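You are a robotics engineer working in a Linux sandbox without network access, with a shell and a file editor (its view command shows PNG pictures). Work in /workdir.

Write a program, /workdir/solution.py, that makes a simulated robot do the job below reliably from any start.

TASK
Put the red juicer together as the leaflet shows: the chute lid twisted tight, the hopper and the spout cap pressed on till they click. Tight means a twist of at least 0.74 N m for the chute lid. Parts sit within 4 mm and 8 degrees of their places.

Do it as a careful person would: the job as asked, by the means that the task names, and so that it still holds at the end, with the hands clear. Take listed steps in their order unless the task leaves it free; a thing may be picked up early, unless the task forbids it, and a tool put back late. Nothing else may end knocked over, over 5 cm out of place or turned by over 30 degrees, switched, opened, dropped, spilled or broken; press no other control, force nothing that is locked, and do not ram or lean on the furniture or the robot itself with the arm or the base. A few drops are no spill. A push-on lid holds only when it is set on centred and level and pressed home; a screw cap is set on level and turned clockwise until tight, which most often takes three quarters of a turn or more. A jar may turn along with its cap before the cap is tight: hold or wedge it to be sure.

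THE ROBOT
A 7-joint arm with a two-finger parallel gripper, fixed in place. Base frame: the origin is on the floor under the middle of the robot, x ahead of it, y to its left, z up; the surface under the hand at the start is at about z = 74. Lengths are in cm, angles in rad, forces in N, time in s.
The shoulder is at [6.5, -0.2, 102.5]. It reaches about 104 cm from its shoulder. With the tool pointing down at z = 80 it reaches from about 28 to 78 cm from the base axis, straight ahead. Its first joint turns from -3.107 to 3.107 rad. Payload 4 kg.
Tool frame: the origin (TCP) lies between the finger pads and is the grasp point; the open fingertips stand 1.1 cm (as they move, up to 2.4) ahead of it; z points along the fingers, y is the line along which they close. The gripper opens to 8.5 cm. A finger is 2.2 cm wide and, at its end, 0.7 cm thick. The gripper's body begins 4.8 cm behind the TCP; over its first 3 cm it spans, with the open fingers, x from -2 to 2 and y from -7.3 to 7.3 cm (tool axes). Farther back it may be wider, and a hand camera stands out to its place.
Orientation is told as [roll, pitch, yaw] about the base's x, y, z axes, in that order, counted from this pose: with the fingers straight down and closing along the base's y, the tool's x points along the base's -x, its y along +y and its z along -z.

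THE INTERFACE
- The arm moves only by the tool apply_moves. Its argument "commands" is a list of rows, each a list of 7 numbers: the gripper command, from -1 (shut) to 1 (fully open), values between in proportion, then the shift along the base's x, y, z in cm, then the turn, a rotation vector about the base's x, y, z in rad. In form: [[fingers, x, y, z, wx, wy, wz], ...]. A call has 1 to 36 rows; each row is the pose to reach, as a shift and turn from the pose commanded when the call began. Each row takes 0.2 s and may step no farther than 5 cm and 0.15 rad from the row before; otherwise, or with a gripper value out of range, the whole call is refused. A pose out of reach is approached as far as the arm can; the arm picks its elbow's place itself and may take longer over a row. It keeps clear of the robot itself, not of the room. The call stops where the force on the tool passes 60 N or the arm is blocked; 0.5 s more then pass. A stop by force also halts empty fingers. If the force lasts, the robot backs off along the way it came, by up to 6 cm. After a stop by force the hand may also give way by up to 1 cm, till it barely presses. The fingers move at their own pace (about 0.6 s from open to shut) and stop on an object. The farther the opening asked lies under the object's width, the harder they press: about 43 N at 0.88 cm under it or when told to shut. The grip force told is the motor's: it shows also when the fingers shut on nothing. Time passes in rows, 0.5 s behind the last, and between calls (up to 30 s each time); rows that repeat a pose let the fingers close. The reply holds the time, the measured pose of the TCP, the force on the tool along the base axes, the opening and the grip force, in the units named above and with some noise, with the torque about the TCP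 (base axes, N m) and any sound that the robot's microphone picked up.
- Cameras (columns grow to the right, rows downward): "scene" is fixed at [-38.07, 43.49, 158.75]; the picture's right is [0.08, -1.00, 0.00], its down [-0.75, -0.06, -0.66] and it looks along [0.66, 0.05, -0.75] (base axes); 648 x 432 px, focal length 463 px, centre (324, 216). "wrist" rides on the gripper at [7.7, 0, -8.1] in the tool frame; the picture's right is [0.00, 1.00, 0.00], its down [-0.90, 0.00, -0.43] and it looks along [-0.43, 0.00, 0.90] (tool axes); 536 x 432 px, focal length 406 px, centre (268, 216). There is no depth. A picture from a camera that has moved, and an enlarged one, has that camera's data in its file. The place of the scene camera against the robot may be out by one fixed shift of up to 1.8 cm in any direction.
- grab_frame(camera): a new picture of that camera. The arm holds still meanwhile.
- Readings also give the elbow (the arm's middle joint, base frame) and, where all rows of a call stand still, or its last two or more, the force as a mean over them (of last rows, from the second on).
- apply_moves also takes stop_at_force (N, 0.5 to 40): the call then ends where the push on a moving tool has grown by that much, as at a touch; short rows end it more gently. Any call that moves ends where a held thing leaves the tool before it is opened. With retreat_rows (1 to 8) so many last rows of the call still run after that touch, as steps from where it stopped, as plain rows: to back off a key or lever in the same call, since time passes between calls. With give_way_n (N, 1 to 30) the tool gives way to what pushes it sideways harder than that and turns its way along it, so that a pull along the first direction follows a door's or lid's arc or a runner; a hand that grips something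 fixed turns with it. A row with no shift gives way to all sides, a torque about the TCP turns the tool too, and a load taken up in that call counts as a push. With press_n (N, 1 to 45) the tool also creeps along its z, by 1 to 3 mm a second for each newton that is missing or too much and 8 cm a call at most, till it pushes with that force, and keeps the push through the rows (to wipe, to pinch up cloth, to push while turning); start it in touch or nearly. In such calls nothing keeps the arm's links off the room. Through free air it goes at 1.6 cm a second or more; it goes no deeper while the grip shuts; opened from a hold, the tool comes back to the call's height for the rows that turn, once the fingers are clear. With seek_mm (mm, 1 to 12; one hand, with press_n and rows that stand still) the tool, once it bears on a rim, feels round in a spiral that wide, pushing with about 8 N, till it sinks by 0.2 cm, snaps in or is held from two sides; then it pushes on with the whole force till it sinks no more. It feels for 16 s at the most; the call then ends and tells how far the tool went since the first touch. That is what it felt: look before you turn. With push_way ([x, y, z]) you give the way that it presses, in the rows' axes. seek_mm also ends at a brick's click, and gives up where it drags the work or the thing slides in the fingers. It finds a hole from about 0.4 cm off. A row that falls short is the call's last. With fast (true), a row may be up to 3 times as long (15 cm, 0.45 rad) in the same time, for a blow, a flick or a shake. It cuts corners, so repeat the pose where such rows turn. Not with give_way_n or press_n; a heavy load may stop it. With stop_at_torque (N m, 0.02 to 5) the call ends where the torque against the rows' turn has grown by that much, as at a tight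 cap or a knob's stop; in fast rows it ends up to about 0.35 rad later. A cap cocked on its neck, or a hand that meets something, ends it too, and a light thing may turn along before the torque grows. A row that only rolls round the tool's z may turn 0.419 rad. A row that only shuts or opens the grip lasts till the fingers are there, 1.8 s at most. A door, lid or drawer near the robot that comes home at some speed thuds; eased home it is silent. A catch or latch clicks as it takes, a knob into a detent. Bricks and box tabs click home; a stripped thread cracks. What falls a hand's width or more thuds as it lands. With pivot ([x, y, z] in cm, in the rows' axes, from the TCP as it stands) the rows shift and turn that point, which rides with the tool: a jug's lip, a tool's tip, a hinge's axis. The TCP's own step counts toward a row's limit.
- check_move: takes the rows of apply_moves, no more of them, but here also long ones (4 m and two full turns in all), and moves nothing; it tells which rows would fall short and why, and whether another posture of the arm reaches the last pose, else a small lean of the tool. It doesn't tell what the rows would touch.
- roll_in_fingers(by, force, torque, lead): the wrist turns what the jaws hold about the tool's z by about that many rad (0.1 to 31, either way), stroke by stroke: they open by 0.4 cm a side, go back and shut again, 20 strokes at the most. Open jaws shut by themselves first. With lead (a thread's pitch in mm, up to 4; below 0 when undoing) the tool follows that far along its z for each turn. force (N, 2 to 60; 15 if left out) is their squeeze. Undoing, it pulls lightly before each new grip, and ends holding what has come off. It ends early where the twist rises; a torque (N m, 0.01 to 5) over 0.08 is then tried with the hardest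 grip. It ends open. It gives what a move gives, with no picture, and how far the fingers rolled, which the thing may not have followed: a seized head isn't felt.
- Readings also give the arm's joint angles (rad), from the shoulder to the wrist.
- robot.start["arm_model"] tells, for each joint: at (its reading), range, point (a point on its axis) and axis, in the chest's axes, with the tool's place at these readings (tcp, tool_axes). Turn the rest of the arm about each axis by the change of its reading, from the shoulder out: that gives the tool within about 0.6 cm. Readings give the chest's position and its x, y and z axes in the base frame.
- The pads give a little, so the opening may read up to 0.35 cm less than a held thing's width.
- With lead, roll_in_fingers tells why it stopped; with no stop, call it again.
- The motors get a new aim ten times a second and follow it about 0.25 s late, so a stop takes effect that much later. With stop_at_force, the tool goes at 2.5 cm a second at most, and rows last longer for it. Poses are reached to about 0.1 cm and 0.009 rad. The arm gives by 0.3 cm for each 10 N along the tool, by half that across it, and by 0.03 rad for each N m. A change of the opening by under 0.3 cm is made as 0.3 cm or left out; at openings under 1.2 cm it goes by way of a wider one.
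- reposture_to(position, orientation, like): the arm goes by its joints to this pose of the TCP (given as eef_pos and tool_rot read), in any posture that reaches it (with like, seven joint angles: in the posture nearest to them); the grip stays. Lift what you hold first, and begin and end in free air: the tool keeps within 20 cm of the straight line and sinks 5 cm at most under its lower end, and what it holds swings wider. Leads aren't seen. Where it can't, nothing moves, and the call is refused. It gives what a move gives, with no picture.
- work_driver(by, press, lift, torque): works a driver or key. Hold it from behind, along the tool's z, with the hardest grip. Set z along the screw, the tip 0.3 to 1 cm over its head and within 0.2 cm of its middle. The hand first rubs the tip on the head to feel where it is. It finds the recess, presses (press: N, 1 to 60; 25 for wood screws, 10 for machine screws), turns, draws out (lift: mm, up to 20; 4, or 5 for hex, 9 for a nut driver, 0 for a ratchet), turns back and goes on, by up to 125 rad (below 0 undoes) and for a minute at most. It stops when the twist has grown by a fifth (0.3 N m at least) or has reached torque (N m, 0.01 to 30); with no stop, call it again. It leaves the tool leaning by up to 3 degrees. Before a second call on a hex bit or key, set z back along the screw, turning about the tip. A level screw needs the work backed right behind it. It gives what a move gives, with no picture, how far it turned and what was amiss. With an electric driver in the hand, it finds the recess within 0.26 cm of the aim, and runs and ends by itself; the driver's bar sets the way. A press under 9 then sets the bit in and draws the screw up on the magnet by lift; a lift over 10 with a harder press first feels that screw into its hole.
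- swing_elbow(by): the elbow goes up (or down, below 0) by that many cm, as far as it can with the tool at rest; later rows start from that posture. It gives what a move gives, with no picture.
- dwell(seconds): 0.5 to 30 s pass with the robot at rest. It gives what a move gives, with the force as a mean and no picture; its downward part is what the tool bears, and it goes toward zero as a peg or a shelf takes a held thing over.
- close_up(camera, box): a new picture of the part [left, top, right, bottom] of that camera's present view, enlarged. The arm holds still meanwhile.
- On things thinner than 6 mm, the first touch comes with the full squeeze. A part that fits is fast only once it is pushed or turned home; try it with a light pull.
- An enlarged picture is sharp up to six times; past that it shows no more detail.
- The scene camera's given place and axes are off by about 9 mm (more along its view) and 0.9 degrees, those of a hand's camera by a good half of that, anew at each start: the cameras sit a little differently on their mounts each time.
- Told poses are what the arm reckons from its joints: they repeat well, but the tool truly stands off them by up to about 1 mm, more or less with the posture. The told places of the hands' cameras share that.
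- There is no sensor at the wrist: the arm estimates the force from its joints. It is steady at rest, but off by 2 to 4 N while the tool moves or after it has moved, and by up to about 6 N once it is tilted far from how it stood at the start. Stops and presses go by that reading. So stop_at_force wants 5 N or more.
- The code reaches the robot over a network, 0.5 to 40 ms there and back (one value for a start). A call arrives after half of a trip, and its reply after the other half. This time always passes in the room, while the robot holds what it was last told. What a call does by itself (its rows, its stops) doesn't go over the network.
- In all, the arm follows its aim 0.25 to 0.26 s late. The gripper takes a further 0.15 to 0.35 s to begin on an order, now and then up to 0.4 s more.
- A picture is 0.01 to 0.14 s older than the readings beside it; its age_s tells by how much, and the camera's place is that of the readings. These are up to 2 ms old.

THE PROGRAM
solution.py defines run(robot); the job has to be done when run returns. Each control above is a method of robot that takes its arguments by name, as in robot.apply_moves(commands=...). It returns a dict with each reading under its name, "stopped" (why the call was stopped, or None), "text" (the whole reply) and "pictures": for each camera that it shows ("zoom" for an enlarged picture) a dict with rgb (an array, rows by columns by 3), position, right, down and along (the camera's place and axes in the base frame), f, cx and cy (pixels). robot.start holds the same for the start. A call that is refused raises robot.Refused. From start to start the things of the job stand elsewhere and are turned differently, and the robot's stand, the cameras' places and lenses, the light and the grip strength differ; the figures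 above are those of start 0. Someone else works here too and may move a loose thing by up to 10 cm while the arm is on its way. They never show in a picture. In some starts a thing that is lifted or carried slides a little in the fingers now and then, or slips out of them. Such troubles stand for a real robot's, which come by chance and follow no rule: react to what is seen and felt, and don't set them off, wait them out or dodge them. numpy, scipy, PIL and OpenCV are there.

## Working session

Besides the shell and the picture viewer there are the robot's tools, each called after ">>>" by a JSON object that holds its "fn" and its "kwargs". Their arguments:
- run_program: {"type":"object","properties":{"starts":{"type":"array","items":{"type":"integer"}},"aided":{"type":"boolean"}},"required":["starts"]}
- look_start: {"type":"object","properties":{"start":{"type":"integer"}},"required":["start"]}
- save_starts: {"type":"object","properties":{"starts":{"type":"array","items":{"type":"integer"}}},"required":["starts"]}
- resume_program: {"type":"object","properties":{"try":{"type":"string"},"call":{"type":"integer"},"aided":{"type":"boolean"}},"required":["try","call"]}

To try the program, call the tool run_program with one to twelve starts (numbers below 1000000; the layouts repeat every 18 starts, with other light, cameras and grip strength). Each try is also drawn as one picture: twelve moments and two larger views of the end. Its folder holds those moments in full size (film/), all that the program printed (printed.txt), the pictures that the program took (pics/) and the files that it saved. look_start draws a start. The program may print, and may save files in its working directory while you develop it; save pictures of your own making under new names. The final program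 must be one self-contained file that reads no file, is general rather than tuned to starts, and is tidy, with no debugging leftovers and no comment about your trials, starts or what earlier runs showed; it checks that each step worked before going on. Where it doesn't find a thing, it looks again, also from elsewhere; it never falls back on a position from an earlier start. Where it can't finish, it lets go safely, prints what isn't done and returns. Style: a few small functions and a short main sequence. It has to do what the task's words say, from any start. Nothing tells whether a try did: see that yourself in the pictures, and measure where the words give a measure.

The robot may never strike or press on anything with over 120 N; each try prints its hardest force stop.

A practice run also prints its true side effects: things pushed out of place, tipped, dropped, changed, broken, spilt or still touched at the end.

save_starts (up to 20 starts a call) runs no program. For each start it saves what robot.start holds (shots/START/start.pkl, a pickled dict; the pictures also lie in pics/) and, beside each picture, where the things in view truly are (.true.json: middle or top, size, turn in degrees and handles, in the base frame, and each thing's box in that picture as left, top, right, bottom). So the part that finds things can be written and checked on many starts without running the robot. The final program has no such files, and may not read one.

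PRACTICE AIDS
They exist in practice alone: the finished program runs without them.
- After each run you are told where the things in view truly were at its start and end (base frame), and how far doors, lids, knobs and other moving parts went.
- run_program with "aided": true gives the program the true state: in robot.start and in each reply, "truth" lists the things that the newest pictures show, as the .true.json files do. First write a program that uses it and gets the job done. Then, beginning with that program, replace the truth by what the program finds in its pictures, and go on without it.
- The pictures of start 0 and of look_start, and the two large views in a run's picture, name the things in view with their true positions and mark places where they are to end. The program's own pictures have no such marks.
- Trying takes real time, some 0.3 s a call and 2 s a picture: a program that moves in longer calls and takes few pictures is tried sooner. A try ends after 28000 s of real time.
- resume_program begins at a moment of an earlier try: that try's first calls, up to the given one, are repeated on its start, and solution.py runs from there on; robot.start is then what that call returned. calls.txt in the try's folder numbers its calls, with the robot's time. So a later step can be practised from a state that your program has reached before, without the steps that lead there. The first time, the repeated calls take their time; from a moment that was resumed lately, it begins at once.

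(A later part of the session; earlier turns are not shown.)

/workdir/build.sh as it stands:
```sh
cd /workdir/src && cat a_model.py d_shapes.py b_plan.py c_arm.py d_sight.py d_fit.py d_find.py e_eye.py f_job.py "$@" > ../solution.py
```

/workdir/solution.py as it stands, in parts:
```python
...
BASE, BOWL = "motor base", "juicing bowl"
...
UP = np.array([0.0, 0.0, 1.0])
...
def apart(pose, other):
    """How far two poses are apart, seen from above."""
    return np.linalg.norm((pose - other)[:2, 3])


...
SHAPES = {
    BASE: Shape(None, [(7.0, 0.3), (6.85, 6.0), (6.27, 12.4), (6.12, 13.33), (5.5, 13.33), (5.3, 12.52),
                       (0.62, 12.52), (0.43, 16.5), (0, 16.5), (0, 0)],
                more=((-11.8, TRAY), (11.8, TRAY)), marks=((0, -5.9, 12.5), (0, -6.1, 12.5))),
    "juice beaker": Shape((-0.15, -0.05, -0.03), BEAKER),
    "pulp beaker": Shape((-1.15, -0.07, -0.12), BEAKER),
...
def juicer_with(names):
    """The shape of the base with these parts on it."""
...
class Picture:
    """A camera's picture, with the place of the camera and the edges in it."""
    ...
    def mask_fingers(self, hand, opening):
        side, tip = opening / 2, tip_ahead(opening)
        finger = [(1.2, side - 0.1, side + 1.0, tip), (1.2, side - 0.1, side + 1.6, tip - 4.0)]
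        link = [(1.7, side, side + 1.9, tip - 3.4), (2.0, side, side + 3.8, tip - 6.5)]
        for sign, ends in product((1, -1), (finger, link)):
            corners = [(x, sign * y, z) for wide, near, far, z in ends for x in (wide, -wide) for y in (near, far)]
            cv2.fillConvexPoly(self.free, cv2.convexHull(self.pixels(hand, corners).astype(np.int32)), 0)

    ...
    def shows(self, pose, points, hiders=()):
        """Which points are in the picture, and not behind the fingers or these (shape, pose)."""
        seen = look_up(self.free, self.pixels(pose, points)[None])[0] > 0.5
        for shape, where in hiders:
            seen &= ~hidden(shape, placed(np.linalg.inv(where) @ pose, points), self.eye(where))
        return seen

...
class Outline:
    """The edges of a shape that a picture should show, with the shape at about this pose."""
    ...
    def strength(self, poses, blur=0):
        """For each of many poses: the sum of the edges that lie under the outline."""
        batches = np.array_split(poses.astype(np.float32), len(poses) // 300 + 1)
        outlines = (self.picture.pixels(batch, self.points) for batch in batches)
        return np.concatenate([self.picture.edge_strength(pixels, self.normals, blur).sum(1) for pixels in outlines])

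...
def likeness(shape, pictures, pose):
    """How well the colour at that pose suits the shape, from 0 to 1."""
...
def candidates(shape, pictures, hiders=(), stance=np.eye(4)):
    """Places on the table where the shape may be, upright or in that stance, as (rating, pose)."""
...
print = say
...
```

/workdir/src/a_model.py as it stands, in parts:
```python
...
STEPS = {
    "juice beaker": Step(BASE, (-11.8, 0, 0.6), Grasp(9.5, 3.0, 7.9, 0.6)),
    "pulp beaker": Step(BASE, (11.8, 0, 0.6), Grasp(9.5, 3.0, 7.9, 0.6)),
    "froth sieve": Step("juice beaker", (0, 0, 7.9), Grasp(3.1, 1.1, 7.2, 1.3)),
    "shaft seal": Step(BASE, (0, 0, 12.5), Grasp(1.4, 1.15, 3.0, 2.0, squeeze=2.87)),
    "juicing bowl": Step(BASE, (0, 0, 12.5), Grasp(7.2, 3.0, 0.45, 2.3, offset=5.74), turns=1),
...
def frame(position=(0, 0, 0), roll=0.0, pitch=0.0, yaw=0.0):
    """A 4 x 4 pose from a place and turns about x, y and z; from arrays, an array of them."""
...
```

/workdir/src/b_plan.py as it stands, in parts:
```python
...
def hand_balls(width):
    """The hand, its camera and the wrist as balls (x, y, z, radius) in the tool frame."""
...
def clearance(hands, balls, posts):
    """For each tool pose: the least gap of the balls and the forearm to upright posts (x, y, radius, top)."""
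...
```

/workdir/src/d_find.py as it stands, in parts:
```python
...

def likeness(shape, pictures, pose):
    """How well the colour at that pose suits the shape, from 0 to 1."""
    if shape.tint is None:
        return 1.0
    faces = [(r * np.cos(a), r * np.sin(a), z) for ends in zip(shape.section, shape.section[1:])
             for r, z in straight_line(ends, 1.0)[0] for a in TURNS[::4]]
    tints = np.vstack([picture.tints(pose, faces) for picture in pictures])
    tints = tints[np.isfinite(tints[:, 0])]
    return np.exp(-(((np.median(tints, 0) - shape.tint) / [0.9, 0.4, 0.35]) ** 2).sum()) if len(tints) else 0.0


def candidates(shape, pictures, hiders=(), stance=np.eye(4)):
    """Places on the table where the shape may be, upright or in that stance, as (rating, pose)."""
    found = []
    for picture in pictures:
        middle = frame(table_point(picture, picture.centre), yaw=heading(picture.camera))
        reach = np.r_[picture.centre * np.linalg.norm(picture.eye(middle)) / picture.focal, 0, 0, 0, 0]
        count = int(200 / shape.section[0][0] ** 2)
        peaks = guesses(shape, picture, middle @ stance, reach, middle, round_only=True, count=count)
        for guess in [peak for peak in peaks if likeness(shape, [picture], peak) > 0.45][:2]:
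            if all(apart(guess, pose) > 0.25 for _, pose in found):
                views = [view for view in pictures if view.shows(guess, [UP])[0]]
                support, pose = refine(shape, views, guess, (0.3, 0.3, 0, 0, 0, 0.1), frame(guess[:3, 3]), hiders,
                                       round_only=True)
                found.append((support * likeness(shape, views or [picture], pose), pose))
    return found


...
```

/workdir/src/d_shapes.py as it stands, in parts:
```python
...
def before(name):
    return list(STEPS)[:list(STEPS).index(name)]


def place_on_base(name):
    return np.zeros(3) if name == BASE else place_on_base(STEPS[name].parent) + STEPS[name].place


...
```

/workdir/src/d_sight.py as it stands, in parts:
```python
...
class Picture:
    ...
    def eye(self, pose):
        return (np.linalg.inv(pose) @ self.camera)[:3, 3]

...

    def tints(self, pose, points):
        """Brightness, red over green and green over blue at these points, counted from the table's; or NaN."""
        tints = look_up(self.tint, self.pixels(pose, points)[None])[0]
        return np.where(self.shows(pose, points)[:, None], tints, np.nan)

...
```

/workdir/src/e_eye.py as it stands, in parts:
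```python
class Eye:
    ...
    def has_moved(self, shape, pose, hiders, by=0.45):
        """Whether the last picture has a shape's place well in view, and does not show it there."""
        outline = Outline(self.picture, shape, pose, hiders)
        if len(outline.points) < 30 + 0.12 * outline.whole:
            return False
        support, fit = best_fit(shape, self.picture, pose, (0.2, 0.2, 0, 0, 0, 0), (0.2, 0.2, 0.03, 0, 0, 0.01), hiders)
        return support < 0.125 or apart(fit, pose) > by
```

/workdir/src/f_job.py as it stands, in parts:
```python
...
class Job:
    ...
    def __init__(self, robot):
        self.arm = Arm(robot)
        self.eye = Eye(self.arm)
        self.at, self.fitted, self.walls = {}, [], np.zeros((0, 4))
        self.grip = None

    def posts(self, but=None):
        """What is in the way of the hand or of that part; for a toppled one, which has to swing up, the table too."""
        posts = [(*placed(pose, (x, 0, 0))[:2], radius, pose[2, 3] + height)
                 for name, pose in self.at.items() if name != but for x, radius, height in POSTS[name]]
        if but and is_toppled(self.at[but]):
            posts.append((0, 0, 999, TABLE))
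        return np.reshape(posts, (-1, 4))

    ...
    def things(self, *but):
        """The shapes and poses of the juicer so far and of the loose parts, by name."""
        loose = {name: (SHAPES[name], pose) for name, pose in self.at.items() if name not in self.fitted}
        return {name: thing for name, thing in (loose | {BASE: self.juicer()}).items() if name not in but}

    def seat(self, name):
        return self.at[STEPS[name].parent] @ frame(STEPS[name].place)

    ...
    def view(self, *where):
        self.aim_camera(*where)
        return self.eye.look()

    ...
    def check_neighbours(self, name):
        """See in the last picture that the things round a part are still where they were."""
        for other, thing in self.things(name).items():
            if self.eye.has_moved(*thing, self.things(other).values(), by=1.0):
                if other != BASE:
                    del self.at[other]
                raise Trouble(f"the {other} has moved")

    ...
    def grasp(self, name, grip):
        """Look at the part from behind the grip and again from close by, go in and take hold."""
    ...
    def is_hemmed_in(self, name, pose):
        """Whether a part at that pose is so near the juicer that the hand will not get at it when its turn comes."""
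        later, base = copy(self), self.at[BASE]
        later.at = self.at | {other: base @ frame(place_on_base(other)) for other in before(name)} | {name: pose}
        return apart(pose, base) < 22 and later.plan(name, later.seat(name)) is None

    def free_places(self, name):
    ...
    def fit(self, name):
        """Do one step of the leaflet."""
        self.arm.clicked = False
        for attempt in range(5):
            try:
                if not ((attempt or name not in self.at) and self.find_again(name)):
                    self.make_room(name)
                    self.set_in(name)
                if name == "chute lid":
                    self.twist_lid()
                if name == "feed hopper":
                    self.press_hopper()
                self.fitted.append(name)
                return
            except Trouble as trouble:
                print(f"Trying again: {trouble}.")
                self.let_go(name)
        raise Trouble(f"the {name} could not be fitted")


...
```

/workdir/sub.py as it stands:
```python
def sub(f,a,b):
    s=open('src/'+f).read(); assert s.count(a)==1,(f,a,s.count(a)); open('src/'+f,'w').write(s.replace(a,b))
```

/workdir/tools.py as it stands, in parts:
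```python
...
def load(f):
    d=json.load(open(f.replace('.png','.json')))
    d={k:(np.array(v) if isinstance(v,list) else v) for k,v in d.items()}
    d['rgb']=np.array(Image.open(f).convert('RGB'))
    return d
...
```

```bash
cd /workdir && cat t26.py; ls runs/039_start9 runs/039_start9/pics | head -30; cat t_mc.py
```

```text
import pickle,sys,glob,re,numpy as np
from rel import rel
for r in sorted(glob.glob('runs/02[45]*')+glob.glob('runs/02[89]*')+glob.glob('runs/03*')):
    try: L=pickle.load(open(r+'/log.pkl','rb'))
    except Exception: continue
    b=None; seq=[]
    for e in L:
        b=e['truth'].get('motor base',b)
        if b and 'wiper cage' in e['fitted']:
            R=rel(e['truth'],b)
            if 'wiper cage' in R: seq.append((e['name'],R['wiper cage'],R.get('juicing bowl'),'motor base' in e['truth']))
    if seq and np.hypot(*[float(x) for x in re.findall(r'-?\d+\.?\d*',seq[-1][1])][:2])>0.27:
        print(r); last=None
        for s in seq:
            if s[1:]!=last: print('   ',s)
            last=s[1:]
runs/039_start9:
calls.txt
film
film.png
log.pkl
log.txt
pics
printed.txt
solution.py

runs/039_start9/pics:
000_scene.json
000_scene.png
000_wrist.json
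000_wrist.png
001_scene.json
001_scene.png
008_wrist.json
008_wrist.png
010_wrist.json
010_wrist.png
013_wrist.json
013_wrist.png
017_wrist.json
017_wrist.png
021_wrist.json
021_wrist.png
025_wrist.json
025_wrist.png
027_wrist.json
import sys, time, pickle, types
from multiprocessing import Pool
import numpy as np
from tools import truth
import solution as S
from solution import *
def world(j):
    at={}
    for jj in (j,j+18):
      for n,t in truth(jj).items():
        if n in POSTS:
            p=frame([*t['centre'][:2],74],yaw=np.radians(t['yaw']))
            at[n]=p@frame([0,0.25,0]) if n=='juicing bowl' else p
    return at
def P(at,names):
    return np.array([(*placed(at[n],[x,0,0])[:2],r,at[n][2,3]+h) for n in names for x,r,h in POSTS[n]])
def scene(seed):
    rng=np.random.default_rng(seed); j=seed%18
    at=world(j); B=at[BASE]
    loc=np.array([[*placed(np.linalg.inv(B),p[:3,3])[:2],POSTS[n][0][1]] for n,p in at.items()])
    xm=(loc[:,0]+loc[:,2]).max(); ym=(loc[:,1]-loc[:,2]).min(); yM=(loc[:,1]+loc[:,2]).max()
    walls=np.array([(*placed(B,[max(47,xm+3)+3,y,0])[:2],3,200) for y in range(-15,50,3)])
    who=BASE if rng.random()<0.6 else rng.choice([n for n in STEPS if n in at])
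    for _ in range(300):
        a=rng.uniform(0,2*np.pi); d=rng.uniform(3,10); t=rng.normal()*0.05 if rng.random()<0.7 else rng.uniform(-0.6,0.6)
        new=frame([d*np.cos(a),d*np.sin(a),0])@at[who]@frame(yaw=t)
        A=P({who:new},[who]); O=P(at,[n for n in at if n!=who])
        gap=np.hypot(A[:,None,0]-O[:,0],A[:,None,1]-O[:,1])-A[:,None,2]-O[:,2]
        l=placed(np.linalg.inv(B),np.c_[A[:,:2],0*A[:,0]])
        if gap.min()>0.0 and (l[:,1]-A[:,2]).min()>ym-2 and (l[:,0]+A[:,2]).max()<xm+2 and (l[:,1]+A[:,2]).max()<yM+3:
            at[who]=new; break
    return at,walls,who
def stub(at,walls):
    job=Job.__new__(Job); job.at=at; job.walls=walls; job.fitted=[]; job.grip=None
    job.arm=types.SimpleNamespace(hand=frame(at[BASE][:3,3]+[0,0,35],yaw=-2.3)@FINGERS_DOWN, opening=8.5)
    return job
def play(at,walls):
    job=stub(at,walls); out=[]
    def grasp(n,g): out.append('aside '+n); job.grip=g
    job.grasp=grasp; job.arm.go=lambda *a,**k:None; job.let_go=lambda n:None
    job.eye=types.SimpleNamespace(locate=lambda n,p,*a:p)
    for n,s in STEPS.items():
        if n not in at: at[n]=frame([0,-60,74])
    for n,s in STEPS.items():
        job.make_room(n)
        plan=job.plan(n,job.seat(n))
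        if plan:
            g,st,rise=plan; take=at[n]@g
            gap=clearance(np.array([take,backed(take,4),backed(take,9),raised(take,14)]),hand_balls(s.grasp.width+s.grasp.play),job.posts(n)).min()
            if gap<0.3: out.append('tight %s %.2f'%(n,gap))
            job.arm.hand=raised(backed(st@g,7),2+s.drop)
        else:
            out.append('FAIL '+n); st=job.seat(n)
        at[n]=st; job.fitted.append(n)
    return out
def trial(seed):
    if seed<0:
        _,walls,_=scene(12); at=world(12); who=BASE
        at[BASE]=frame([35.2,46.2,74],yaw=np.radians(-9)); at['screw auger']=frame([45.0,49.6,74]) if seed==-1 else frame([45.5,51.7,74])
    else: at,walls,who=scene(seed)
    return seed,str(who),play(at,walls)
if __name__=='__main__':
    t0=time.time()
    with Pool(2) as p:
        res=[]
        for r in p.imap_unordered(trial,eval(sys.argv[1])):
            res.append(r)
            if r[2]: print(r,flush=True)
    print(len(res),sum(bool(r[2]) for r in res),'%.0fs'%(time.time()-t0))
```

```bash
cd /workdir && sh build.sh && cat tools.py | head -60; cat rep.py
```

```text
import json, pickle, numpy as np
def truth(j):
    d={}
    for c in ('scene','wrist'):
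        for t in json.load(open(f'shots/{j}/pics/000_{c}.true.json'))['things']:
            d[t['name']]=t
    return d
from PIL import Image
import glob
def montage(fs, out, cols=3, scale=1.0):
    ims=[Image.open(f).convert('RGB') if isinstance(f,str) else Image.fromarray(f) for f in fs]
    w=max(i.size[0] for i in ims); h=max(i.size[1] for i in ims)
    rows=(len(ims)+cols-1)//cols
    W=Image.new('RGB',(w*cols,h*rows))
    for j,im in enumerate(ims): W.paste(im,((j%cols)*w,(j//cols)*h))
    if scale!=1: W=W.resize((int(W.size[0]*scale),int(W.size[1]*scale)),Image.LANCZOS)
    W.save(out)
def load(f):
    d=json.load(open(f.replace('.png','.json')))
    d={k:(np.array(v) if isinstance(v,list) else v) for k,v in d.items()}
    d['rgb']=np.array(Image.open(f).convert('RGB'))
    return d
import cv2
from scipy.ndimage import map_coordinates, gaussian_filter, gaussian_filter1d
from scipy.optimize import minimize
def project(pic, P):
    d=np.asarray(P,float)-pic['position']; z=d@pic['along']
    return np.stack([pic['cx']+pic['f']*(d@pic['right'])/z, pic['cy']+pic['f']*(d@pic['down'])/z],-1)
def ring(c,r,z,n=120):
    a=np.arange(n)*2*np.pi/n
    return np.stack([c[0]+r*np.cos(a),c[1]+r*np.sin(a),np.full(n,z)],-1)
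def sample(img,uv):
    return np.stack([map_coordinates(img[...,k],[uv[...,1]-0.5,uv[...,0]-0.5],order=1,mode='nearest') for k in range(img.shape[2])],-1)
def edge(pic,img,c,r,z,d=None):
    P=ring(c,r,z); uv=project(pic,P); t=np.roll(uv,-1,0)-np.roll(uv,1,0); t/=np.linalg.norm(t,axis=1)[:,None]; n=np.stack([t[:,1],-t[:,0]],1)
    return np.sqrt(np.linalg.norm(sample(img,uv+n)-sample(img,uv-n),axis=1)).mean()
def draw(pic,c,circles,img=None,col=(255,0,255)):
    img=pic['rgb'].copy() if img is None else img
    for r,z in circles:
        uv=project(pic,ring(c,r,z,72))-0.5
        for p in uv: cv2.circle(img,(int(p[0]*16),int(p[1]*16)),10,col,-1,cv2.LINE_AA,4)
    return img
"""Per run: least supports, worst misses, final errors."""
import pickle, sys, re, numpy as np
from rel import rel
for r in sys.argv[1:]:
    txt=open(r+'/log.txt').read(); L=pickle.load(open(r+'/log.pkl','rb')); b=None; last={}
    for e in L:
        b=e['truth'].get('motor base',b)
        if 'verify' in e['tag']:
            for n,v in rel(e['truth'],b).items(): last[n]=v
    bad=[v for v in last.values() if (lambda q: np.linalg.norm(q[:3])>.3 or q[3]>2 or (len(q)>4 and abs(q[4])>4))([float(x) for x in re.findall(r'-?\d+\.?\d*',v)])]
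    F=re.findall(r'fit (\w+ \w+) (-?[\d.]+)',txt); P=re.findall(r'part (\w+ \w+) (\S+)',txt)
    lo=sorted((float(s),n) for n,s in F if n!='motor base')[:2]; lb=min(float(s) for n,s in F if n=='motor base'); lp=min((s if s!='MISSING' else '0',n) for n,s in P)
    print(r[5:],'cal',re.findall(r'calibrated (\S+)',txt),'part',lp,'fit',lo,'base',lb,'| n',len(last),bad,re.findall(r'END t (\d+)',txt))
```

```bash
cd /workdir && cat > t27.py <<'E'
import pickle,sys,numpy as np
from tools import load
import solution as S
from solution import *
def pics(run,sel):
    L=pickle.load(open(run+'/log.pkl','rb')); out=[]
    for e in L:
        if sel(e) and e['camera']=='wrist':
            p=Picture(load('%s/pics/%03d_wrist.png'%(run,e['call'])),e['correction']); p.mask_fingers(e['hand'],e['width']); p.e=e; out.append(p)
    return out
if __name__=='__main__':
  for run,lo in (('runs/039_start9',157),('runs/039_start0',154)):
    P=pics(run,lambda e:e['call']>=lo and 'views_round' in e['tag'])[:16]
    e=P[0].e; J=(juicer_with(e['fitted']),e['at'][BASE]); cap=e['at']['spout cap']; sh=SHAPES['spout cap']
    for p in P:
        o=Outline(p,sh,cap,[J])
        print(p.e['call'],p.shows(cap,[UP])[0],p.shows(cap,[UP],[J])[0],len(o.points),o.whole,'%.2f'%likeness(sh,[p],cap),'%.2f'%(o.strength(cap[None])[0]/(len(o.points)+1) if len(o.points) else 0))
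    for n in (5,11,16):
        print(n,[(round(r,2),round(apart(p,cap),2)) for r,p in sorted(candidates(sh,P[:n],[J]),key=first)[::-1][:4]])
E
OMP_NUM_THREADS=1 python t27.py
```

```text
Traceback (most recent call last):
  File "/workdir/t27.py", line 13, in <module>
    P=pics(run,lambda e:e['call']>=lo and 'views_round' in e['tag'])[:16]
      ~~~~^^^^^^^^^^^^^^^^^^^^^^^^^^^^^^^^^^^^^^^^^^^^^^^^^^^^^^^^^^
  File "/workdir/t27.py", line 9, in pics
    p=Picture(load('%s/pics/%03d_wrist.png'%(run,e['call'])),e['correction']); p.mask_fingers(e['hand'],e['width']); p.e=e; out.append(p)
              ~~~~^^^^^^^^^^^^^^^^^^^^^^^^^^^^^^^^^^^^^^^^^^
  File "/workdir/tools.py", line 19, in load
    d=json.load(open(f.replace('.png','.json')))
                ~~~~^^^^^^^^^^^^^^^^^^^^^^^^^^^
FileNotFoundError: [Errno 2] No such file or directory: 'runs/039_start9/pics/157_wrist.json'
```

```bash
cd /workdir && ls runs/039_start9/pics | grep png | tr '\n' ' '; grep -n "picture" runs/039_start9/log.txt | sed -n 40,50p; sed -n 150,160p runs/039_start9/calls.txt | cut -c1-120
```

```text
000_scene.png 000_wrist.png 001_scene.png 008_wrist.png 010_wrist.png 013_wrist.png 017_wrist.png 021_wrist.png 025_wrist.png 027_wrist.png 031_wrist.png 034_wrist.png 037_wrist.png 042_wrist.png 046_wrist.png 050_wrist.png 053_wrist.png 063_wrist.png 068_wrist.png 071_wrist.png 076_wrist.png 078_wrist.png 084_wrist.png 088_wrist.png 093_wrist.png 098_wrist.png 100_wrist.png 106_wrist.png 110_wrist.png 113_wrist.png 118_wrist.png 121_wrist.png 127_wrist.png 132_wrist.png 134_wrist.png 138_wrist.png 140_wrist.png 146_wrist.png 152_wrist.png 154_wrist.png 158_wrist.png 160_wrist.png 170_wrist.png 175_wrist.png 177_wrist.png 184_wrist.png 187_wrist.png 192_wrist.png 195_wrist.png 200_wrist.png 202_wrist.png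 208_wrist.png 210_wrist.png 212_wrist.png 217_wrist.png 221_wrist.png 223_wrist.png 228_wrist.png 233_wrist.png 236_wrist.png 238_wrist.png 243_wrist.png 246_wrist.png 249_wrist.png 253_wrist.png 255_wrist.png 257_wrist.png 261_wrist.png 264_wrist.png 268_wrist.png 272_wrist.png 274_wrist.png 279_wrist.png 281_wrist.png 285_wrist.png 290_wrist.png 294_wrist.png 298_wrist.png 300_wrist.png 303_wrist.png 305_wrist.png 308_wrist.png 311_wrist.png 316_wrist.png 321_wrist.png 326_wrist.png 329_wrist.png 334_wrist.png 336_wrist.png 340_wrist.png 342_wrist.png 346_wrist.png 351_wrist.png 355_wrist.png 358_wrist.png 364_wrist.png 369_wrist.png 372_wrist.png 377_wrist.png 379_wrist.png 382_wrist.png 385_wrist.png 392_wrist.png 395_wrist.png 397_wrist.png 400_wrist.png 404_wrist.png 408_wrist.png 411_wrist.png 413_wrist.png 415_wrist.png 417_wrist.png 419_wrist.png 423_wrist.png 427_wrist.png 429_wrist.png 431_wrist.png 434_wrist.png 439_wrist.png 445_wrist.png 448_wrist.png 225: #136 picture 41 fit set_in grip look
238: #145 picture 42 set_in verify locate look
245: #149 picture 43 set_in grasp locate look
249: #151 picture 44 set_in grasp locate look
257: #157 picture 45 find_again views_round view look
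260: #160 picture 46 find_again views_round view look
265: #165 picture 47 find_again views_round view look
268: #168 picture 48 find_again views_round view look
273: #173 picture 49 find_again views_round view look
275: #175 picture 50 find_again views_round view look
288: #180 picture 51 take_stock views_round view look
150 330.1 s apply_moves
151 330.1 s grab_frame
152 332.0 s apply_moves
153 333.5 s apply_moves
154 335.2 s apply_moves
155 338.6 s apply_moves
156 341.8 s apply_moves
157 341.8 s grab_frame
158 343.6 s apply_moves
159 344.4 s apply_moves
160 344.4 s grab_frame
```

```bash
cd /workdir && python - <<'E'
s=open('t27.py').read()
s=s.replace("    for e in L:\n","    import glob; F=[f for f in sorted(glob.glob(run+'/pics/*.png')) if '/000_' not in f]\n    for e,f in zip(L,F):\n").replace("load('%s/pics/%03d_wrist.png'%(run,e['call']))","load(f)")
open('t27.py','w').write(s)
E
OMP_NUM_THREADS=1 python t27.py
```

```text
157 False False 3 40 0.64 0.50
160 False False 0 38 0.00 0.00
165 False False 0 41 0.11 0.00
168 False False 0 35 0.00 0.00
173 False False 0 36 0.00 0.00
175 True False 0 42 0.15 0.00
180 True False 0 40 0.24 0.00
182 False False 0 34 0.00 0.00
184 False False 0 40 0.06 0.00
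189 False False 0 40 0.00 0.00
193 False False 0 39 0.00 0.00
195 True True 41 41 0.41 0.52
199 False False 0 39 0.00 0.00
204 True True 42 42 0.60 0.52
207 True False 0 41 0.25 0.00
209 True False 10 41 0.21 0.47
5 [(np.float64(0.1), np.float64(54.88)), (np.float64(0.1), np.float64(59.28)), (np.float64(0.07), np.float64(61.14)), (np.float64(0.03), np.float64(46.98))]
11 [(np.float64(0.13), np.float64(55.61)), (np.float64(0.11), np.float64(55.11)), (np.float64(0.08), np.float64(59.34)), (np.float64(0.08), np.float64(61.19))]
16 [(np.float64(0.13), np.float64(55.61)), (np.float64(0.13), np.float64(0.03)), (np.float64(0.11), np.float64(55.11)), (np.float64(0.09), np.float64(39.08))]
154 False False 0 35 0.00 0.00
157 False False 0 33 0.00 0.00
159 True True 11 40 0.43 0.37
162 False False 0 41 0.00 0.00
165 True True 22 41 0.89 0.56
168 True False 17 43 0.43 0.28
171 True True 34 43 0.93 0.48
176 False False 0 38 0.00 0.00
178 True False 0 41 0.19 0.00
183 False False 0 34 0.00 0.00
185 False False 0 36 0.00 0.00
187 True False 0 41 0.26 0.00
190 False False 0 36 0.00 0.00
192 False False 0 40 0.29 0.00
195 True False 9 42 0.11 0.16
197 True True 43 43 0.98 0.59
5 [(np.float64(0.3), np.float64(0.05)), (np.float64(0.07), np.float64(50.41)), (np.float64(0.07), np.float64(50.04)), (np.float64(0.07), np.float64(38.71))]
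11 [(np.float64(0.29), np.float64(0.07)), (np.float64(0.14), np.float64(40.9)), (np.float64(0.09), np.float64(50.39)), (np.float64(0.08), np.float64(44.29))]
16 [(np.float64(0.27), np.float64(0.08)), (np.float64(0.14), np.float64(40.9)), (np.float64(0.08), np.float64(44.29)), (np.float64(0.07), np.float64(38.91))]
```

```bash
cd /workdir && cp -r src old/src_ctx8 && PYTHONPATH=. python - <<'E'
from sub import sub
sub('d_find.py',"views = [view for view in pictures if view.shows(guess, [UP])[0]]\n                support","views = [view for view in pictures if view.shows(guess, [UP], hiders)[0]]\n                support")
sub('f_job.py','''        """See in the last picture that the things round a part are still where they were."""
        for other, thing in self.things(name).items():
            if self.eye.has_moved(*thing, self.things(other).values(), by=1.0):
''','''        """See in the last picture that the things round a part have not moved; each is doubted once a step."""
        for other, thing in self.things(name, *self.doubted).items():
            if self.eye.has_moved(*thing, self.things(other).values(), by=1.0):
                self.doubted.append(other)
''')
sub('f_job.py',"        self.grip = None\n","        self.grip, self.doubted = None, []\n")
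sub('f_job.py',"        self.arm.clicked = False\n        for attempt","        self.arm.clicked, self.doubted = False, []\n        for attempt")
sub('f_job.py','''        later, base = copy(self), self.at[BASE]
        later.at = self.at | {other: base @ frame(place_on_base(other)) for other in before(name)} | {name: pose}
        return apart(pose, base) < 22 and later.plan(name, later.seat(name)) is None
''','''        later, base, grasp = copy(self), self.at[BASE], STEPS[name].grasp
        if apart(pose, base) > 22:
            return False
        later.at = self.at | {other: base @ frame(place_on_base(other)) for other in before(name)} | {name: pose}
        plan = later.plan(name, later.seat(name))
        return not plan or clearance(pose @ plan[0], hand_balls(grasp.width + grasp.play), later.posts(name)) < 0.2
''')
E
sh build.sh; export OMP_NUM_THREADS=1 OPENBLAS_NUM_THREADS=1; python t27.py | grep -v "^1..\|^2.." ; timeout 550 python t_mc.py "range(0,72)"
```

```text
5 [(np.float64(0.1), np.float64(54.88)), (np.float64(0.1), np.float64(59.28)), (np.float64(0.07), np.float64(61.14)), (np.float64(0.03), np.float64(46.98))]
5 [(np.float64(0.07), np.float64(50.41)), (np.float64(0.07), np.float64(0.01)), (np.float64(0.07), np.float64(50.04)), (np.float64(0.07), np.float64(38.71))]
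(10, 'shaft seal', ['tight shaft seal -0.03'])
(23, 'spout cap', ['aside spout cap'])
(61, 'motor base', ['aside spout cap'])
(60, 'motor base', ['aside spout cap'])
(65, 'motor base', ['aside spout cap'])
72 5 273s
```

```bash
cd /workdir && PYTHONPATH=. python - <<'E'
from sub import sub
sub('d_find.py',"view.shows(guess, [UP], hiders)[0]]\n                support","view.shows(guess, [UP])[0]]\n                support")
sub('d_find.py',"def likeness(shape, pictures, pose):","def likeness(shape, pictures, pose, hiders=()):")
sub('d_find.py',"picture.tints(pose, faces) for","picture.tints(pose, faces, hiders) for")
sub('d_find.py',"likeness(shape, views or [picture], pose), pose))","likeness(shape, views or [picture], pose, hiders), pose))")
sub('d_sight.py',"def tints(self, pose, points):","def tints(self, pose, points, hiders=()):")
sub('d_sight.py',"np.where(self.shows(pose, points)[:, None]","np.where(self.shows(pose, points, hiders)[:, None]")
E
sh build.sh; export OMP_NUM_THREADS=1 OPENBLAS_NUM_THREADS=1; python t27.py | grep "float"; ls t*.py | tr '\n' ' '; grep -l find_parts t*.py
```

```text
5 [(np.float64(0.1), np.float64(54.88)), (np.float64(0.1), np.float64(59.28)), (np.float64(0.07), np.float64(61.14)), (np.float64(0.03), np.float64(46.98))]
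11 [(np.float64(0.13), np.float64(55.61)), (np.float64(0.11), np.float64(55.11)), (np.float64(0.08), np.float64(59.34)), (np.float64(0.08), np.float64(61.19))]
16 [(np.float64(0.26), np.float64(0.03)), (np.float64(0.13), np.float64(55.61)), (np.float64(0.11), np.float64(55.11)), (np.float64(0.09), np.float64(39.08))]
5 [(np.float64(0.18), np.float64(0.05)), (np.float64(0.07), np.float64(50.41)), (np.float64(0.07), np.float64(50.04)), (np.float64(0.07), np.float64(38.71))]
11 [(np.float64(0.35), np.float64(0.07)), (np.float64(0.14), np.float64(40.9)), (np.float64(0.09), np.float64(50.39)), (np.float64(0.08), np.float64(44.29))]
16 [(np.float64(0.41), np.float64(0.08)), (np.float64(0.14), np.float64(40.9)), (np.float64(0.08), np.float64(44.29)), (np.float64(0.07), np.float64(38.91))]
t1.py t10.py t11.py t12.py t13.py t14.py t15.py t16.py t17.py t18.py t19.py t2.py t20.py t21.py t22.py t23.py t24.py t25.py t26.py t27.py t2b.py t3.py t4.py t5.py t6.py t7.py t8.py t9.py t_bare.py t_cov.py t_cov2.py t_mc.py t_mc2.py t_mc3.py t_plan.py t_plan0.py tools.py 
```

```bash
cd /workdir && python - <<'E'
s=open('t_mc.py').read()
s=s.replace("    for _ in range(300):\n","    for _ in range(300*(seed<1000)):\n")
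open('t_mc.py','w').write(s)
E
export OMP_NUM_THREADS=1 OPENBLAS_NUM_THREADS=1; timeout 550 python t_mc.py "list(range(1008,1026))+list(range(72,160))"
```

```text
(139, 'motor base', ['aside spout cap'])
106 1 366s
```

```bash
cd /workdir && sh build.sh dbg.py tight.py && python -c "import ast;ast.parse(open('solution.py').read())"
```

```text
(no output)
```

>>> {"fn": "run_program", "kwargs": {"starts": [7,9,0], "aided": true}}

```text
start 7: the program ran to its end; ended at 872 s after 329 calls; force stops 0; side effects: none; picture: runs/040_start7/film.png
truly, at the start (base frame, cm): motor base middle [22.9, 37.7, 82.2], turned -45.0 degrees; juice beaker middle [55.8, 47.0, 78.8], turned -42.0 degrees; pulp beaker middle [38.7, 41.8, 78.8], turned -72.0 degrees; froth sieve middle [42.5, 55.4, 75.5], turned -126.0 degrees; shaft seal middle [44.2, 11.0, 74.7], turned -98.0 degrees; juicing bowl middle [-0.2, 67.9, 77.6], turned 46.0 degrees; wiper cage middle [6.2, 53.9, 76.5], turned -45.0 degrees; cone strainer middle [17.7, 65.2, 76.8], turned 170.0 degrees; screw auger middle [49.1, 29.6, 78.4], turned 106.0 degrees; food pusher middle [68.1, 26.3, 79.6], turned 113.0 degrees; spout cap middle [27.6, 50.7, 75.0], turned 44.0 degrees; chute lid middle [56.8, 15.2, 79.6], turned 40.0 degrees; feed hopper middle [39.4, 20.1, 76.2], turned 34.0 degrees
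truly, at the end (base frame, cm): motor base middle [22.9, 37.7, 82.2], turned -45.0 degrees; juice beaker middle [53.5, 37.8, 77.8], turned 20.0 degrees; pulp beaker middle [38.7, 41.8, 78.8], turned -72.0 degrees; froth sieve middle [42.5, 55.4, 75.5], turned -126.0 degrees; shaft seal middle [44.2, 11.0, 74.7], turned -98.0 degrees; juicing bowl middle [-0.2, 67.9, 77.6], turned 46.0 degrees; wiper cage middle [6.2, 53.9, 76.5], turned -45.0 degrees; cone strainer middle [17.7, 65.2, 76.8], turned 170.0 degrees; screw auger middle [49.1, 29.6, 78.4], turned 106.0 degrees; food pusher middle [68.1, 26.3, 79.6], turned 113.0 degrees; spout cap middle [28.2, 53.5, 75.0], turned -146.0 degrees; chute lid middle [56.8, 15.2, 79.6], turned 40.0 degrees; feed hopper middle [39.4, 20.1, 76.2], turned 34.0 degrees
truly, parts that move: green tray right inner wall turns from 90 (shut) to 0 (open) degrees: -0 at the start, -0 to -0 on the way, -0 at the end; green tray right wall top turns from 90 (shut) to 0 (open) degrees: -0 at the start, -0 to -0 on the way, -0 at the end; green tray right front ear turns from 90 (shut) to 0 (open) degrees: -0 at the start, -0 to -0 on the way, -0 at the end
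   TIGHT at [-8.6  5.1  0. ] gap 0.48 later -0.27
   MOVED spout cap [27.6, 50.7, 75.0] -> [20.5, 47.4, 75.0] 94.0 0 at None 56
   ASIDE spout cap [20.4 47.4] -> [28.2 53.5] miss [ 0.01 -0.04  0.05] yaw 0 tilt 0
Trying again: the part has slipped out of the fingers.
Trying again: there is no way to take the juice beaker.
Trying again: there is no way to take the juice beaker.
Trying again: there is no way to take the juice beaker.
Trying again: there is no way to take the juice beaker.
Stopped: the juice beaker could not be fitted. Not done: juice beaker, pulp beaker, froth sieve, shaft seal, juicing bowl, spout cap, wiper cage, cone strainer, screw auger, chute lid, feed hopper, food pusher.

start 9: the program ran to its end; ended at 325 s after 212 calls; force stops 0; side effects: none; picture: runs/040_start9/film.png
truly, at the start (base frame, cm): motor base middle [43.6, 36.3, 82.2], turned -45.0 degrees; juice beaker middle [56.0, 47.1, 78.8], turned -168.0 degrees; pulp beaker middle [60.9, 36.3, 78.8], turned -45.0 degrees; froth sieve middle [75.5, 9.5, 75.5], turned 140.0 degrees; shaft seal middle [69.3, 1.4, 74.7], turned 161.0 degrees; juicing bowl middle [20.5, 66.9, 77.6], turned 43.0 degrees; wiper cage middle [22.8, 50.0, 76.5], turned -47.0 degrees; cone strainer middle [38.8, 62.3, 76.8], turned -44.0 degrees; screw auger middle [68.8, 27.2, 78.4], turned 22.0 degrees; food pusher middle [64.1, 6.9, 79.6], turned -77.0 degrees; spout cap middle [44.5, 20.9, 75.0], turned -1.0 degrees; chute lid middle [74.8, 44.4, 79.6], turned 66.0 degrees; feed hopper middle [57.7, 16.0, 76.2], turned 130.0 degrees
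truly, at the end (base frame, cm): motor base middle [43.6, 36.3, 82.2], turned -45.0 degrees; juice beaker middle [35.4, 44.6, 79.4], turned -177.0 degrees; froth sieve middle [35.5, 44.6, 84.1], turned 142.0 degrees; shaft seal middle [43.6, 36.3, 87.2], turned 162.0 degrees; juicing bowl middle [43.6, 36.0, 90.1], turned -45.0 degrees; wiper cage middle [22.8, 50.0, 76.5], turned -47.0 degrees; cone strainer middle [38.8, 62.3, 76.8], turned -44.0 degrees; food pusher middle [64.1, 6.9, 79.6], turned -77.0 degrees; spout cap middle [36.3, 43.5, 90.6], turned -48.0 degrees; chute lid middle [74.8, 44.4, 79.6], turned 66.0 degrees; feed hopper middle [57.7, 16.0, 76.2], turned 130.0 degrees; red juicer leaflet middle [55.9, 76.4, 87.3], turned -55.0 degrees
truly, parts that move: green tray right inner wall turns from 90 (shut) to 0 (open) degrees: -0 at the start, -0 to -0 on the way, -0 at the end; green tray right wall top turns from 90 (shut) to 0 (open) degrees: -0 at the start, -0 to -0 on the way, -0 at the end; green tray right outer wall turns from 90 (shut) to 0 (open) degrees: 0 at the start, 0 to 0 on the way, 0 at the end; green tray right front ear turns from 90 (shut) to 0 (open) degrees: -0 at the start, -0 to -0 on the way, -0 at the end; green tray right back ear turns from 90 (shut) to 0 (open) degrees: 0 at the start, 0 to 0 on the way, 0 at the end
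   TIGHT at [-5.8  6.6  0. ] gap 0.70 later -9.00
   MOVED spout cap [44.5, 20.9, 75.0] -> [44.2, 45.1, 75.0] 156.0 0 at None 61
   ASIDE spout cap [44.2 45.1] -> [51.3 59.2] miss [-0.   -0.01  0.05] yaw 0 tilt 0
Stopped: enough. Not done: wiper cage, cone strainer, screw auger, chute lid, feed hopper, food pusher.

start 0: the program ran to its end; ended at 555 s after 265 calls; force stops 0; side effects: none; picture: runs/040_start0/film.png
truly, at the start (base frame, cm): motor base middle [26.0, 39.8, 82.2], turned -45.0 degrees; juice beaker middle [33.7, 56.2, 78.8], turned 15.0 degrees; pulp beaker middle [41.1, 43.9, 78.8], turned 143.0 degrees; froth sieve middle [66.6, 34.0, 75.5], turned 1.0 degrees; shaft seal middle [51.3, 39.3, 74.7], turned 144.0 degrees; juicing bowl middle [-1.1, 67.0, 77.6], turned 46.0 degrees; wiper cage middle [6.6, 54.3, 76.5], turned -40.0 degrees; cone strainer middle [19.6, 67.2, 76.8], turned -54.0 degrees; screw auger middle [52.7, 50.5, 78.4], turned 134.0 degrees; food pusher middle [45.8, 10.6, 79.6], turned -17.0 degrees; spout cap middle [12.7, 38.8, 75.0], turned -153.0 degrees; chute lid middle [59.2, 20.0, 79.6], turned -125.0 degrees; feed hopper middle [39.1, 19.0, 76.2], turned 48.0 degrees
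truly, at the end (base frame, cm): motor base middle [26.0, 39.8, 82.2], turned -45.0 degrees; juice beaker middle [33.7, 56.2, 78.8], turned 15.0 degrees; pulp beaker middle [41.1, 43.9, 78.8], turned 143.0 degrees; froth sieve middle [66.6, 34.0, 75.5], turned 1.0 degrees; shaft seal middle [51.3, 39.3, 74.7], turned 144.0 degrees; juicing bowl middle [-1.1, 67.0, 77.6], turned 46.0 degrees; wiper cage middle [6.6, 54.3, 76.5], turned -40.0 degrees; cone strainer middle [19.6, 67.2, 76.8], turned -54.0 degrees; screw auger middle [52.7, 50.5, 78.4], turned 134.0 degrees; food pusher middle [45.8, 10.6, 79.6], turned -17.0 degrees; spout cap middle [28.2, 30.8, 75.0], turned 21.0 degrees; chute lid middle [59.2, 20.0, 79.6], turned -125.0 degrees; feed hopper middle [39.1, 19.0, 76.2], turned 48.0 degrees
truly, parts that move: green tray right inner wall turns from 90 (shut) to 0 (open) degrees: -0 at the start, -0 to -0 on the way, -0 at the end; green tray right wall top turns from 90 (shut) to 0 (open) degrees: -0 at the start, -0 to -0 on the way, -0 at the end; green tray right outer wall turns from 90 (shut) to 0 (open) degrees: 0 at the start, 0 to 0 on the way, 0 at the end; green tray right front ear turns from 90 (shut) to 0 (open) degrees: -0 at the start, -0 to -0 on the way, -0 at the end
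   TIGHT at [ 8.1 -4.8  0. ] gap 0.50 later -9.00
   MOVED spout cap [12.7, 38.8, 75.0] -> [28.2, 30.8, 75.0] 21.0 0 at None 57
Trying again: the fingers met something at the spout cap.
Trying again: the fingers met something at the spout cap.
Trying again: the fingers met something at the spout cap.
Trying again: the fingers met something at the spout cap.
Trying again: the fingers met something at the spout cap.
Stopped: the juice beaker could not be fitted. Not done: juice beaker, pulp beaker, froth sieve, shaft seal, juicing bowl, spout cap, wiper cage, cone strainer, screw auger, chute lid, feed hopper, food pusher.
```

```bash
cd /workdir && grep "TIGHT" -A50 runs/040_start0/log.txt | cut -c1-330
```

```text
   TIGHT at [ 8.1 -4.8  0. ] gap 0.50 later -9.00
 #41 apply 21 [7.99, 41.07, 84.73] [0.002, -0.527, -0.433] F [1.3, 0.1, 1.4] T [-0.13, 0.39, -0.1] w 4.23 0.0 q 1.8 0.7 -0.0 1.7 0.5 1.1 0.6 el [0.11, 26.91, 134.28] 
 #42 picture 15 _b grasp locate look
   fit spout cap 0.65 miss [-0.02  0.07  0.05] yaw 0 tilt 0
   fit motor base 0.37 miss [-0.11 -0.01  0.21] yaw -0 tilt 0
   fit feed hopper 0.55 miss [-0.01 -0.24  0.03] yaw 0 tilt 0
 #43 apply 3 [11.06, 39.74, 78.8] [0.004, -0.525, -0.435] F [0.8, -1.0, 1.3] T [-0.01, 0.22, -0.04] w 4.23 0.0 q 1.8 0.8 0.0 1.8 0.5 1.0 0.6 el [0.4, 29.49, 131.99] 
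 #44 apply 1 [11.18, 39.53, 78.89] [-0.002, -0.522, -0.428] F [0.8, -0.6, 0.8] T [-0.07, 0.18, -0.06] w 4.23 0.0 q 1.8 0.8 0.0 1.8 0.5 1.0 0.6 el [0.5, 29.31, 132.21] 
 #45 apply 1 [11.05, 39.54, 78.78] [-0.002, -0.522, -0.426] F [1.1, -0.6, 0.8] T [-0.02, 0.13, -0.01] w 4.23 0.1 q 1.8 0.8 0.0 1.8 0.5 1.0 0.6 el [0.49, 29.42, 132.09] 
 #46 apply 1 [11.04, 39.65, 78.87] [-0.001, -0.522, -0.436] F [0.8, -0.5, 0.7] T [-0.07, 0.05, -0.04] w 4.23 0.0 q 1.8 0.8 0.0 1.8 0.5 1.0 0.6 el [0.49, 29.42, 132.09] 
 #47 picture 16 _b grasp locate look
   fit spout cap 0.66 miss [-0.07  0.08  0.02] yaw 0 tilt 0
 #48 apply 5 8 [12.12, 39.14, 76.84] [-0.003, -0.524, -0.426] F [1.0, 0.5, 1.6] T [-0.24, 0.23, -0.13] w 4.23 0.1 q 1.8 0.8 0.0 1.8 0.5 0.9 0.6 el [0.71, 30.41, 131.01] 
 #49 apply 3 [12.12, 39.13, 76.89] [-0.003, -0.524, -0.426] F [0.6, 0.5, 1.7] T [-0.15, 0.22, -0.22] w 2.4 42.7 q 1.8 0.8 0.0 1.8 0.5 0.9 0.6 el [0.7, 30.39, 131.12] ['mean force: [0.7, 0.5, 1.66]']
 #50 apply 3 [12.14, 39.14, 78.9] [-0.003, -0.522, -0.426] F [0.4, -0.6, 0.5] T [-0.08, 0.14, -0.07] w 2.4 42.2 q 1.8 0.8 0.0 1.8 0.5 0.9 0.6 el [1.2, 29.18, 132.39] 
 #51 apply 18 [21.6, 34.2, 93.86] [0.0, -0.527, -2.255] F [0.3, -0.5, 1.4] T [-0.01, -0.04, -0.1] w 2.4 43.0 q 1.3 0.7 0.4 1.4 -0.2 1.6 0.0 el [14.11, 24.69, 135.59] 
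 #52 apply 17 [28.84, 30.39, 79.39] [0.002, -0.518, 2.618] F [0.6, 1.0, -0.6] T [-0.18, 0.02, -0.1] w 2.4 42.6 q 0.9 0.8 0.5 1.9 -0.9 1.1 -0.3 el [24.41, 23.31, 132.29] 
 #53 swing 10 [28.85, 30.4, 79.4] [0.002, -0.52, 2.618] F [0.8, 1.4, -1.2] T [-0.29, 0.1, 0.01] w 2.4 43.1 q 0.7 0.7 0.3 1.9 -0.8 1.0 -0.4 el [27.29, 18.59, 133.59] ['out of reach, approached as far as the arm can: row 1']
 #54 apply 11 6 [28.79, 30.46, 76.89] [0.002, -0.52, 2.618] F [0.5, 1.4, 0.9] T [-0.35, -0.06, 0.25] w 2.4 42.8 q 0.7 0.8 0.2 1.9 -0.8 0.9 -0.4 el [28.8, 19.4, 132.09] ["stopped in row 11: the force on the tool changed by as much as was asked; the commanded pose now lies on the row's line, as far along as the tool got"]
 #55 apply 3 [28.71, 30.36, 76.86] [0.005, -0.518, 2.616] F [-0.4, -0.5, -0.5] T [-0.37, 0.0, 0.34] w 3.57 0.0 q 0.7 0.8 0.2 1.9 -0.8 0.9 -0.4 el [28.8, 19.41, 131.98] ['mean force: [-0.18, 0.02, -0.14]']
 #56 apply 6 [31.89, 28.67, 84.99] [0.002, -0.518, 2.618] F [-0.7, 0.4, 0.3] T [-0.17, -0.25, -0.23] w 3.57 0.2 q 0.7 0.6 0.3 1.8 -0.7 1.1 -0.5 el [25.79, 15.77, 136.11] 
   MOVED spout cap [12.7, 38.8, 75.0] -> [28.2, 30.8, 75.0] 21.0 0 at None 57
 #57 picture 17 run _b locate look
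   fit spout cap 0.58 miss [ 0.01 -0.    0.07] yaw 0 tilt 0
===== juice beaker t 112.0 cpu 69
 #58 apply 2 [31.29, 28.22, 85.07] [0.004, -0.424, 2.442] F [0.1, 1.5, 0.0] T [-0.27, -0.07, 0.01] w 4.29 0.1 q 0.8 0.6 0.4 2.0 -0.7 1.0 -0.6 el [22.5, 15.12, 138.11] 
 #59 apply 1 [31.4, 28.12, 85.05] [-0.004, -0.419, 2.445] F [-0.6, 1.8, -0.2] T [-0.37, -0.19, 0.06] w 4.29 0.0 q 0.8 0.6 0.4 2.0 -0.7 1.0 -0.6 el [22.4, 14.99, 138.19] 
 #60 picture 18 move_aside grasp locate look
   fit spout cap 0.56 miss [ 0.01 -0.01  0.06] yaw 0 tilt 0
   fit motor base 0.56 miss [-0.13  0.12  0.09] yaw -0 tilt 0
 #61 apply 3 [29.29, 29.85, 78.95] [-0.002, -0.419, 2.445] F [0.1, 0.9, 1.6] T [-0.18, -0.11, 0.0] w 4.29 0.1 q 0.8 0.7 0.3 2.0 -0.9 0.8 -0.5 el [25.09, 18.3, 135.18] 
 #62 picture 19 move_aside grasp locate look
   fit spout cap 0.59 miss [ 0.1  -0.15  0.11] yaw 0 tilt 0
 #63 apply 5 8 [28.85, 30.35, 77.37] [-0.012, -0.417, 2.444] F [0.9, -0.3, 2.2] T [-0.29, -0.2, -0.09] w 4.29 0.1 q 0.8 0.7 0.3 2.1 -0.9 0.7 -0.5 el [25.89, 18.79, 134.41] ["stopped in row 5: the force on the tool changed by as much as was asked; the commanded pose now lies on the row's line, as far along as the tool got"]
 #64 apply 3 [28.95, 30.45, 77.54] [-0.007, -0.414, 2.44] F [2.9, 2.5, 3.8] T [-0.26, -0.37, -0.23] w 3.6 2.1 q 0.8 0.7 0.3 2.1 -0.9 0.8 -0.5 el [25.69, 18.99, 134.51] ['mean force: [2.47, 1.96, 3.23]']
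 #65 apply 6 [30.9, 28.45, 85.76] [0.0, -0.415, 2.437] F [0.5, 1.2, 0.2] T [-0.18, -0.14, -0.15] w 3.57 0.1 q 0.8 0.5 0.4 2.0 -0.7 1.0 -0.7 el [21.6, 14.9, 138.59] 
Trying again: the fingers met something at the spout cap.
 #66 apply 3 [30.89, 28.46, 85.74] [0.002, -0.415, 2.437] F [0.5, 1.2, 0.2] T [-0.18, -0.11, -0.15] w 8.52 0.0 q 0.8 0.5 0.4 2.0 -0.7 1.0 -0.7 el [21.6, 14.99, 138.6] ['mean force: [0.49, 1.2, 0.21]']
 #67 apply 8 [33.0, 26.68, 95.69] [0.0, -0.415, 2.437] F [-0.4, 1.2, 0.6] T [-0.3, -0.33, -0.14] w 8.52 0.1 q 0.8 0.4 0.4 1.8 -0.5 1.2 -0.8 el [17.71, 10.58, 141.49] 
 #68 apply 16 [49.4, 18.54, 109.37] [0.008, 0.295, -2.73] F [0.3, -0.3, 0.7] T [-0.23, 0.03, -0.07] w 8.52 0.1 q 0.7 0.2 0.3 1.6 -0.1 1.1 0.1 el [11.99, 4.11, 143.89] 
 #69 apply 1 [49.53, 18.63, 109.33] [0.0, 0.297, -2.742] F [0.3, -0.5, 0.7] T [-0.26, 0.0, -0.1] w 8.52 0.1 q 0.7 0.2 0.3 1.6 -0.1 1.1 0.1 el [12.1, 4.2, 143.92] 
 #70 apply 1 [49.37, 18.56, 109.43] [-0.005, 0.305, -2.736] F [0.3, -1.0, 1.3] T [-0.11, 0.02, -0.18] w 8.52 0.1 q 0.7 0.2 0.3 1.6 -0.1 1.1 0.1 el [11.79, 3.91, 144.02] 
 #71 apply 1 [49.33, 18.6, 109.28] [0.002, 0.302, -2.742] F [0.4, 0.1, 0.8] T [-0.21, 0.04, -0.12] w 8.52 0.0 q 0.7 0.2 0.3 1.6 -0.1 1.1 0.1 el [11.89, 4.0, 144.01] 
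 #72 picture 20 find_again views_round view look
 #73 apply 6 [61.94, 32.45, 109.4] [0.004, 0.391, -2.616] F [0.9, -0.2, 1.8] T [-0.19, 0.07, -0.16] w 8.52 0.0 q 0.7 0.5 0.3 1.1 -0.2 1.2 0.1 el [23.19, 13.28, 138.49] 
 #74 apply 1 [61.79, 32.52, 109.29] [-0.002, 0.403, -2.609] F [0.7, 0.1, 1.0] T [-0.07, 0.12, -0.1] w 8.52 0.0 q 0.7 0.5 0.3 1.1 -0.2 1.1 0.1 el [22.91, 12.98, 138.8] 
 #75 apply 1 [61.89, 32.53, 109.39] [-0.002, 0.403, -2.618] F [0.9, 0.1, 0.7] T [-0.09, 0.05, -0.04] w 8.52 0.0 q 0.7 0.5 0.3 1.1 -0.2 1.1 0.1 el [22.9, 13.11, 138.71] 
 #76 picture 21 find_again views_round view look
 #77 apply 9 [39.1, 52.43, 109.33] [0.003, 0.403, -2.138] F [0.6, 0.3, -0.2] T [-0.11, 0.0, 0.09] w 8.52 0.0 q 1.1 0.5 0.2 1.2 -0.1 1.1 0.1 el [14.81, 16.31, 140.2] 
 #78 picture 22 find_again views_round view look
 #79 apply 9 [17.32, 70.63, 108.99] [-0.005, 0.496, -1.731] F [-0.3, -0.1, 0.9] T [-0.23, -0.12, -0.17] w 8.52 0.0 q 1.4 0.6 0.0 0.9 -0.0 1.1 0.0 el [10.51, 25.01, 135.99] 
```

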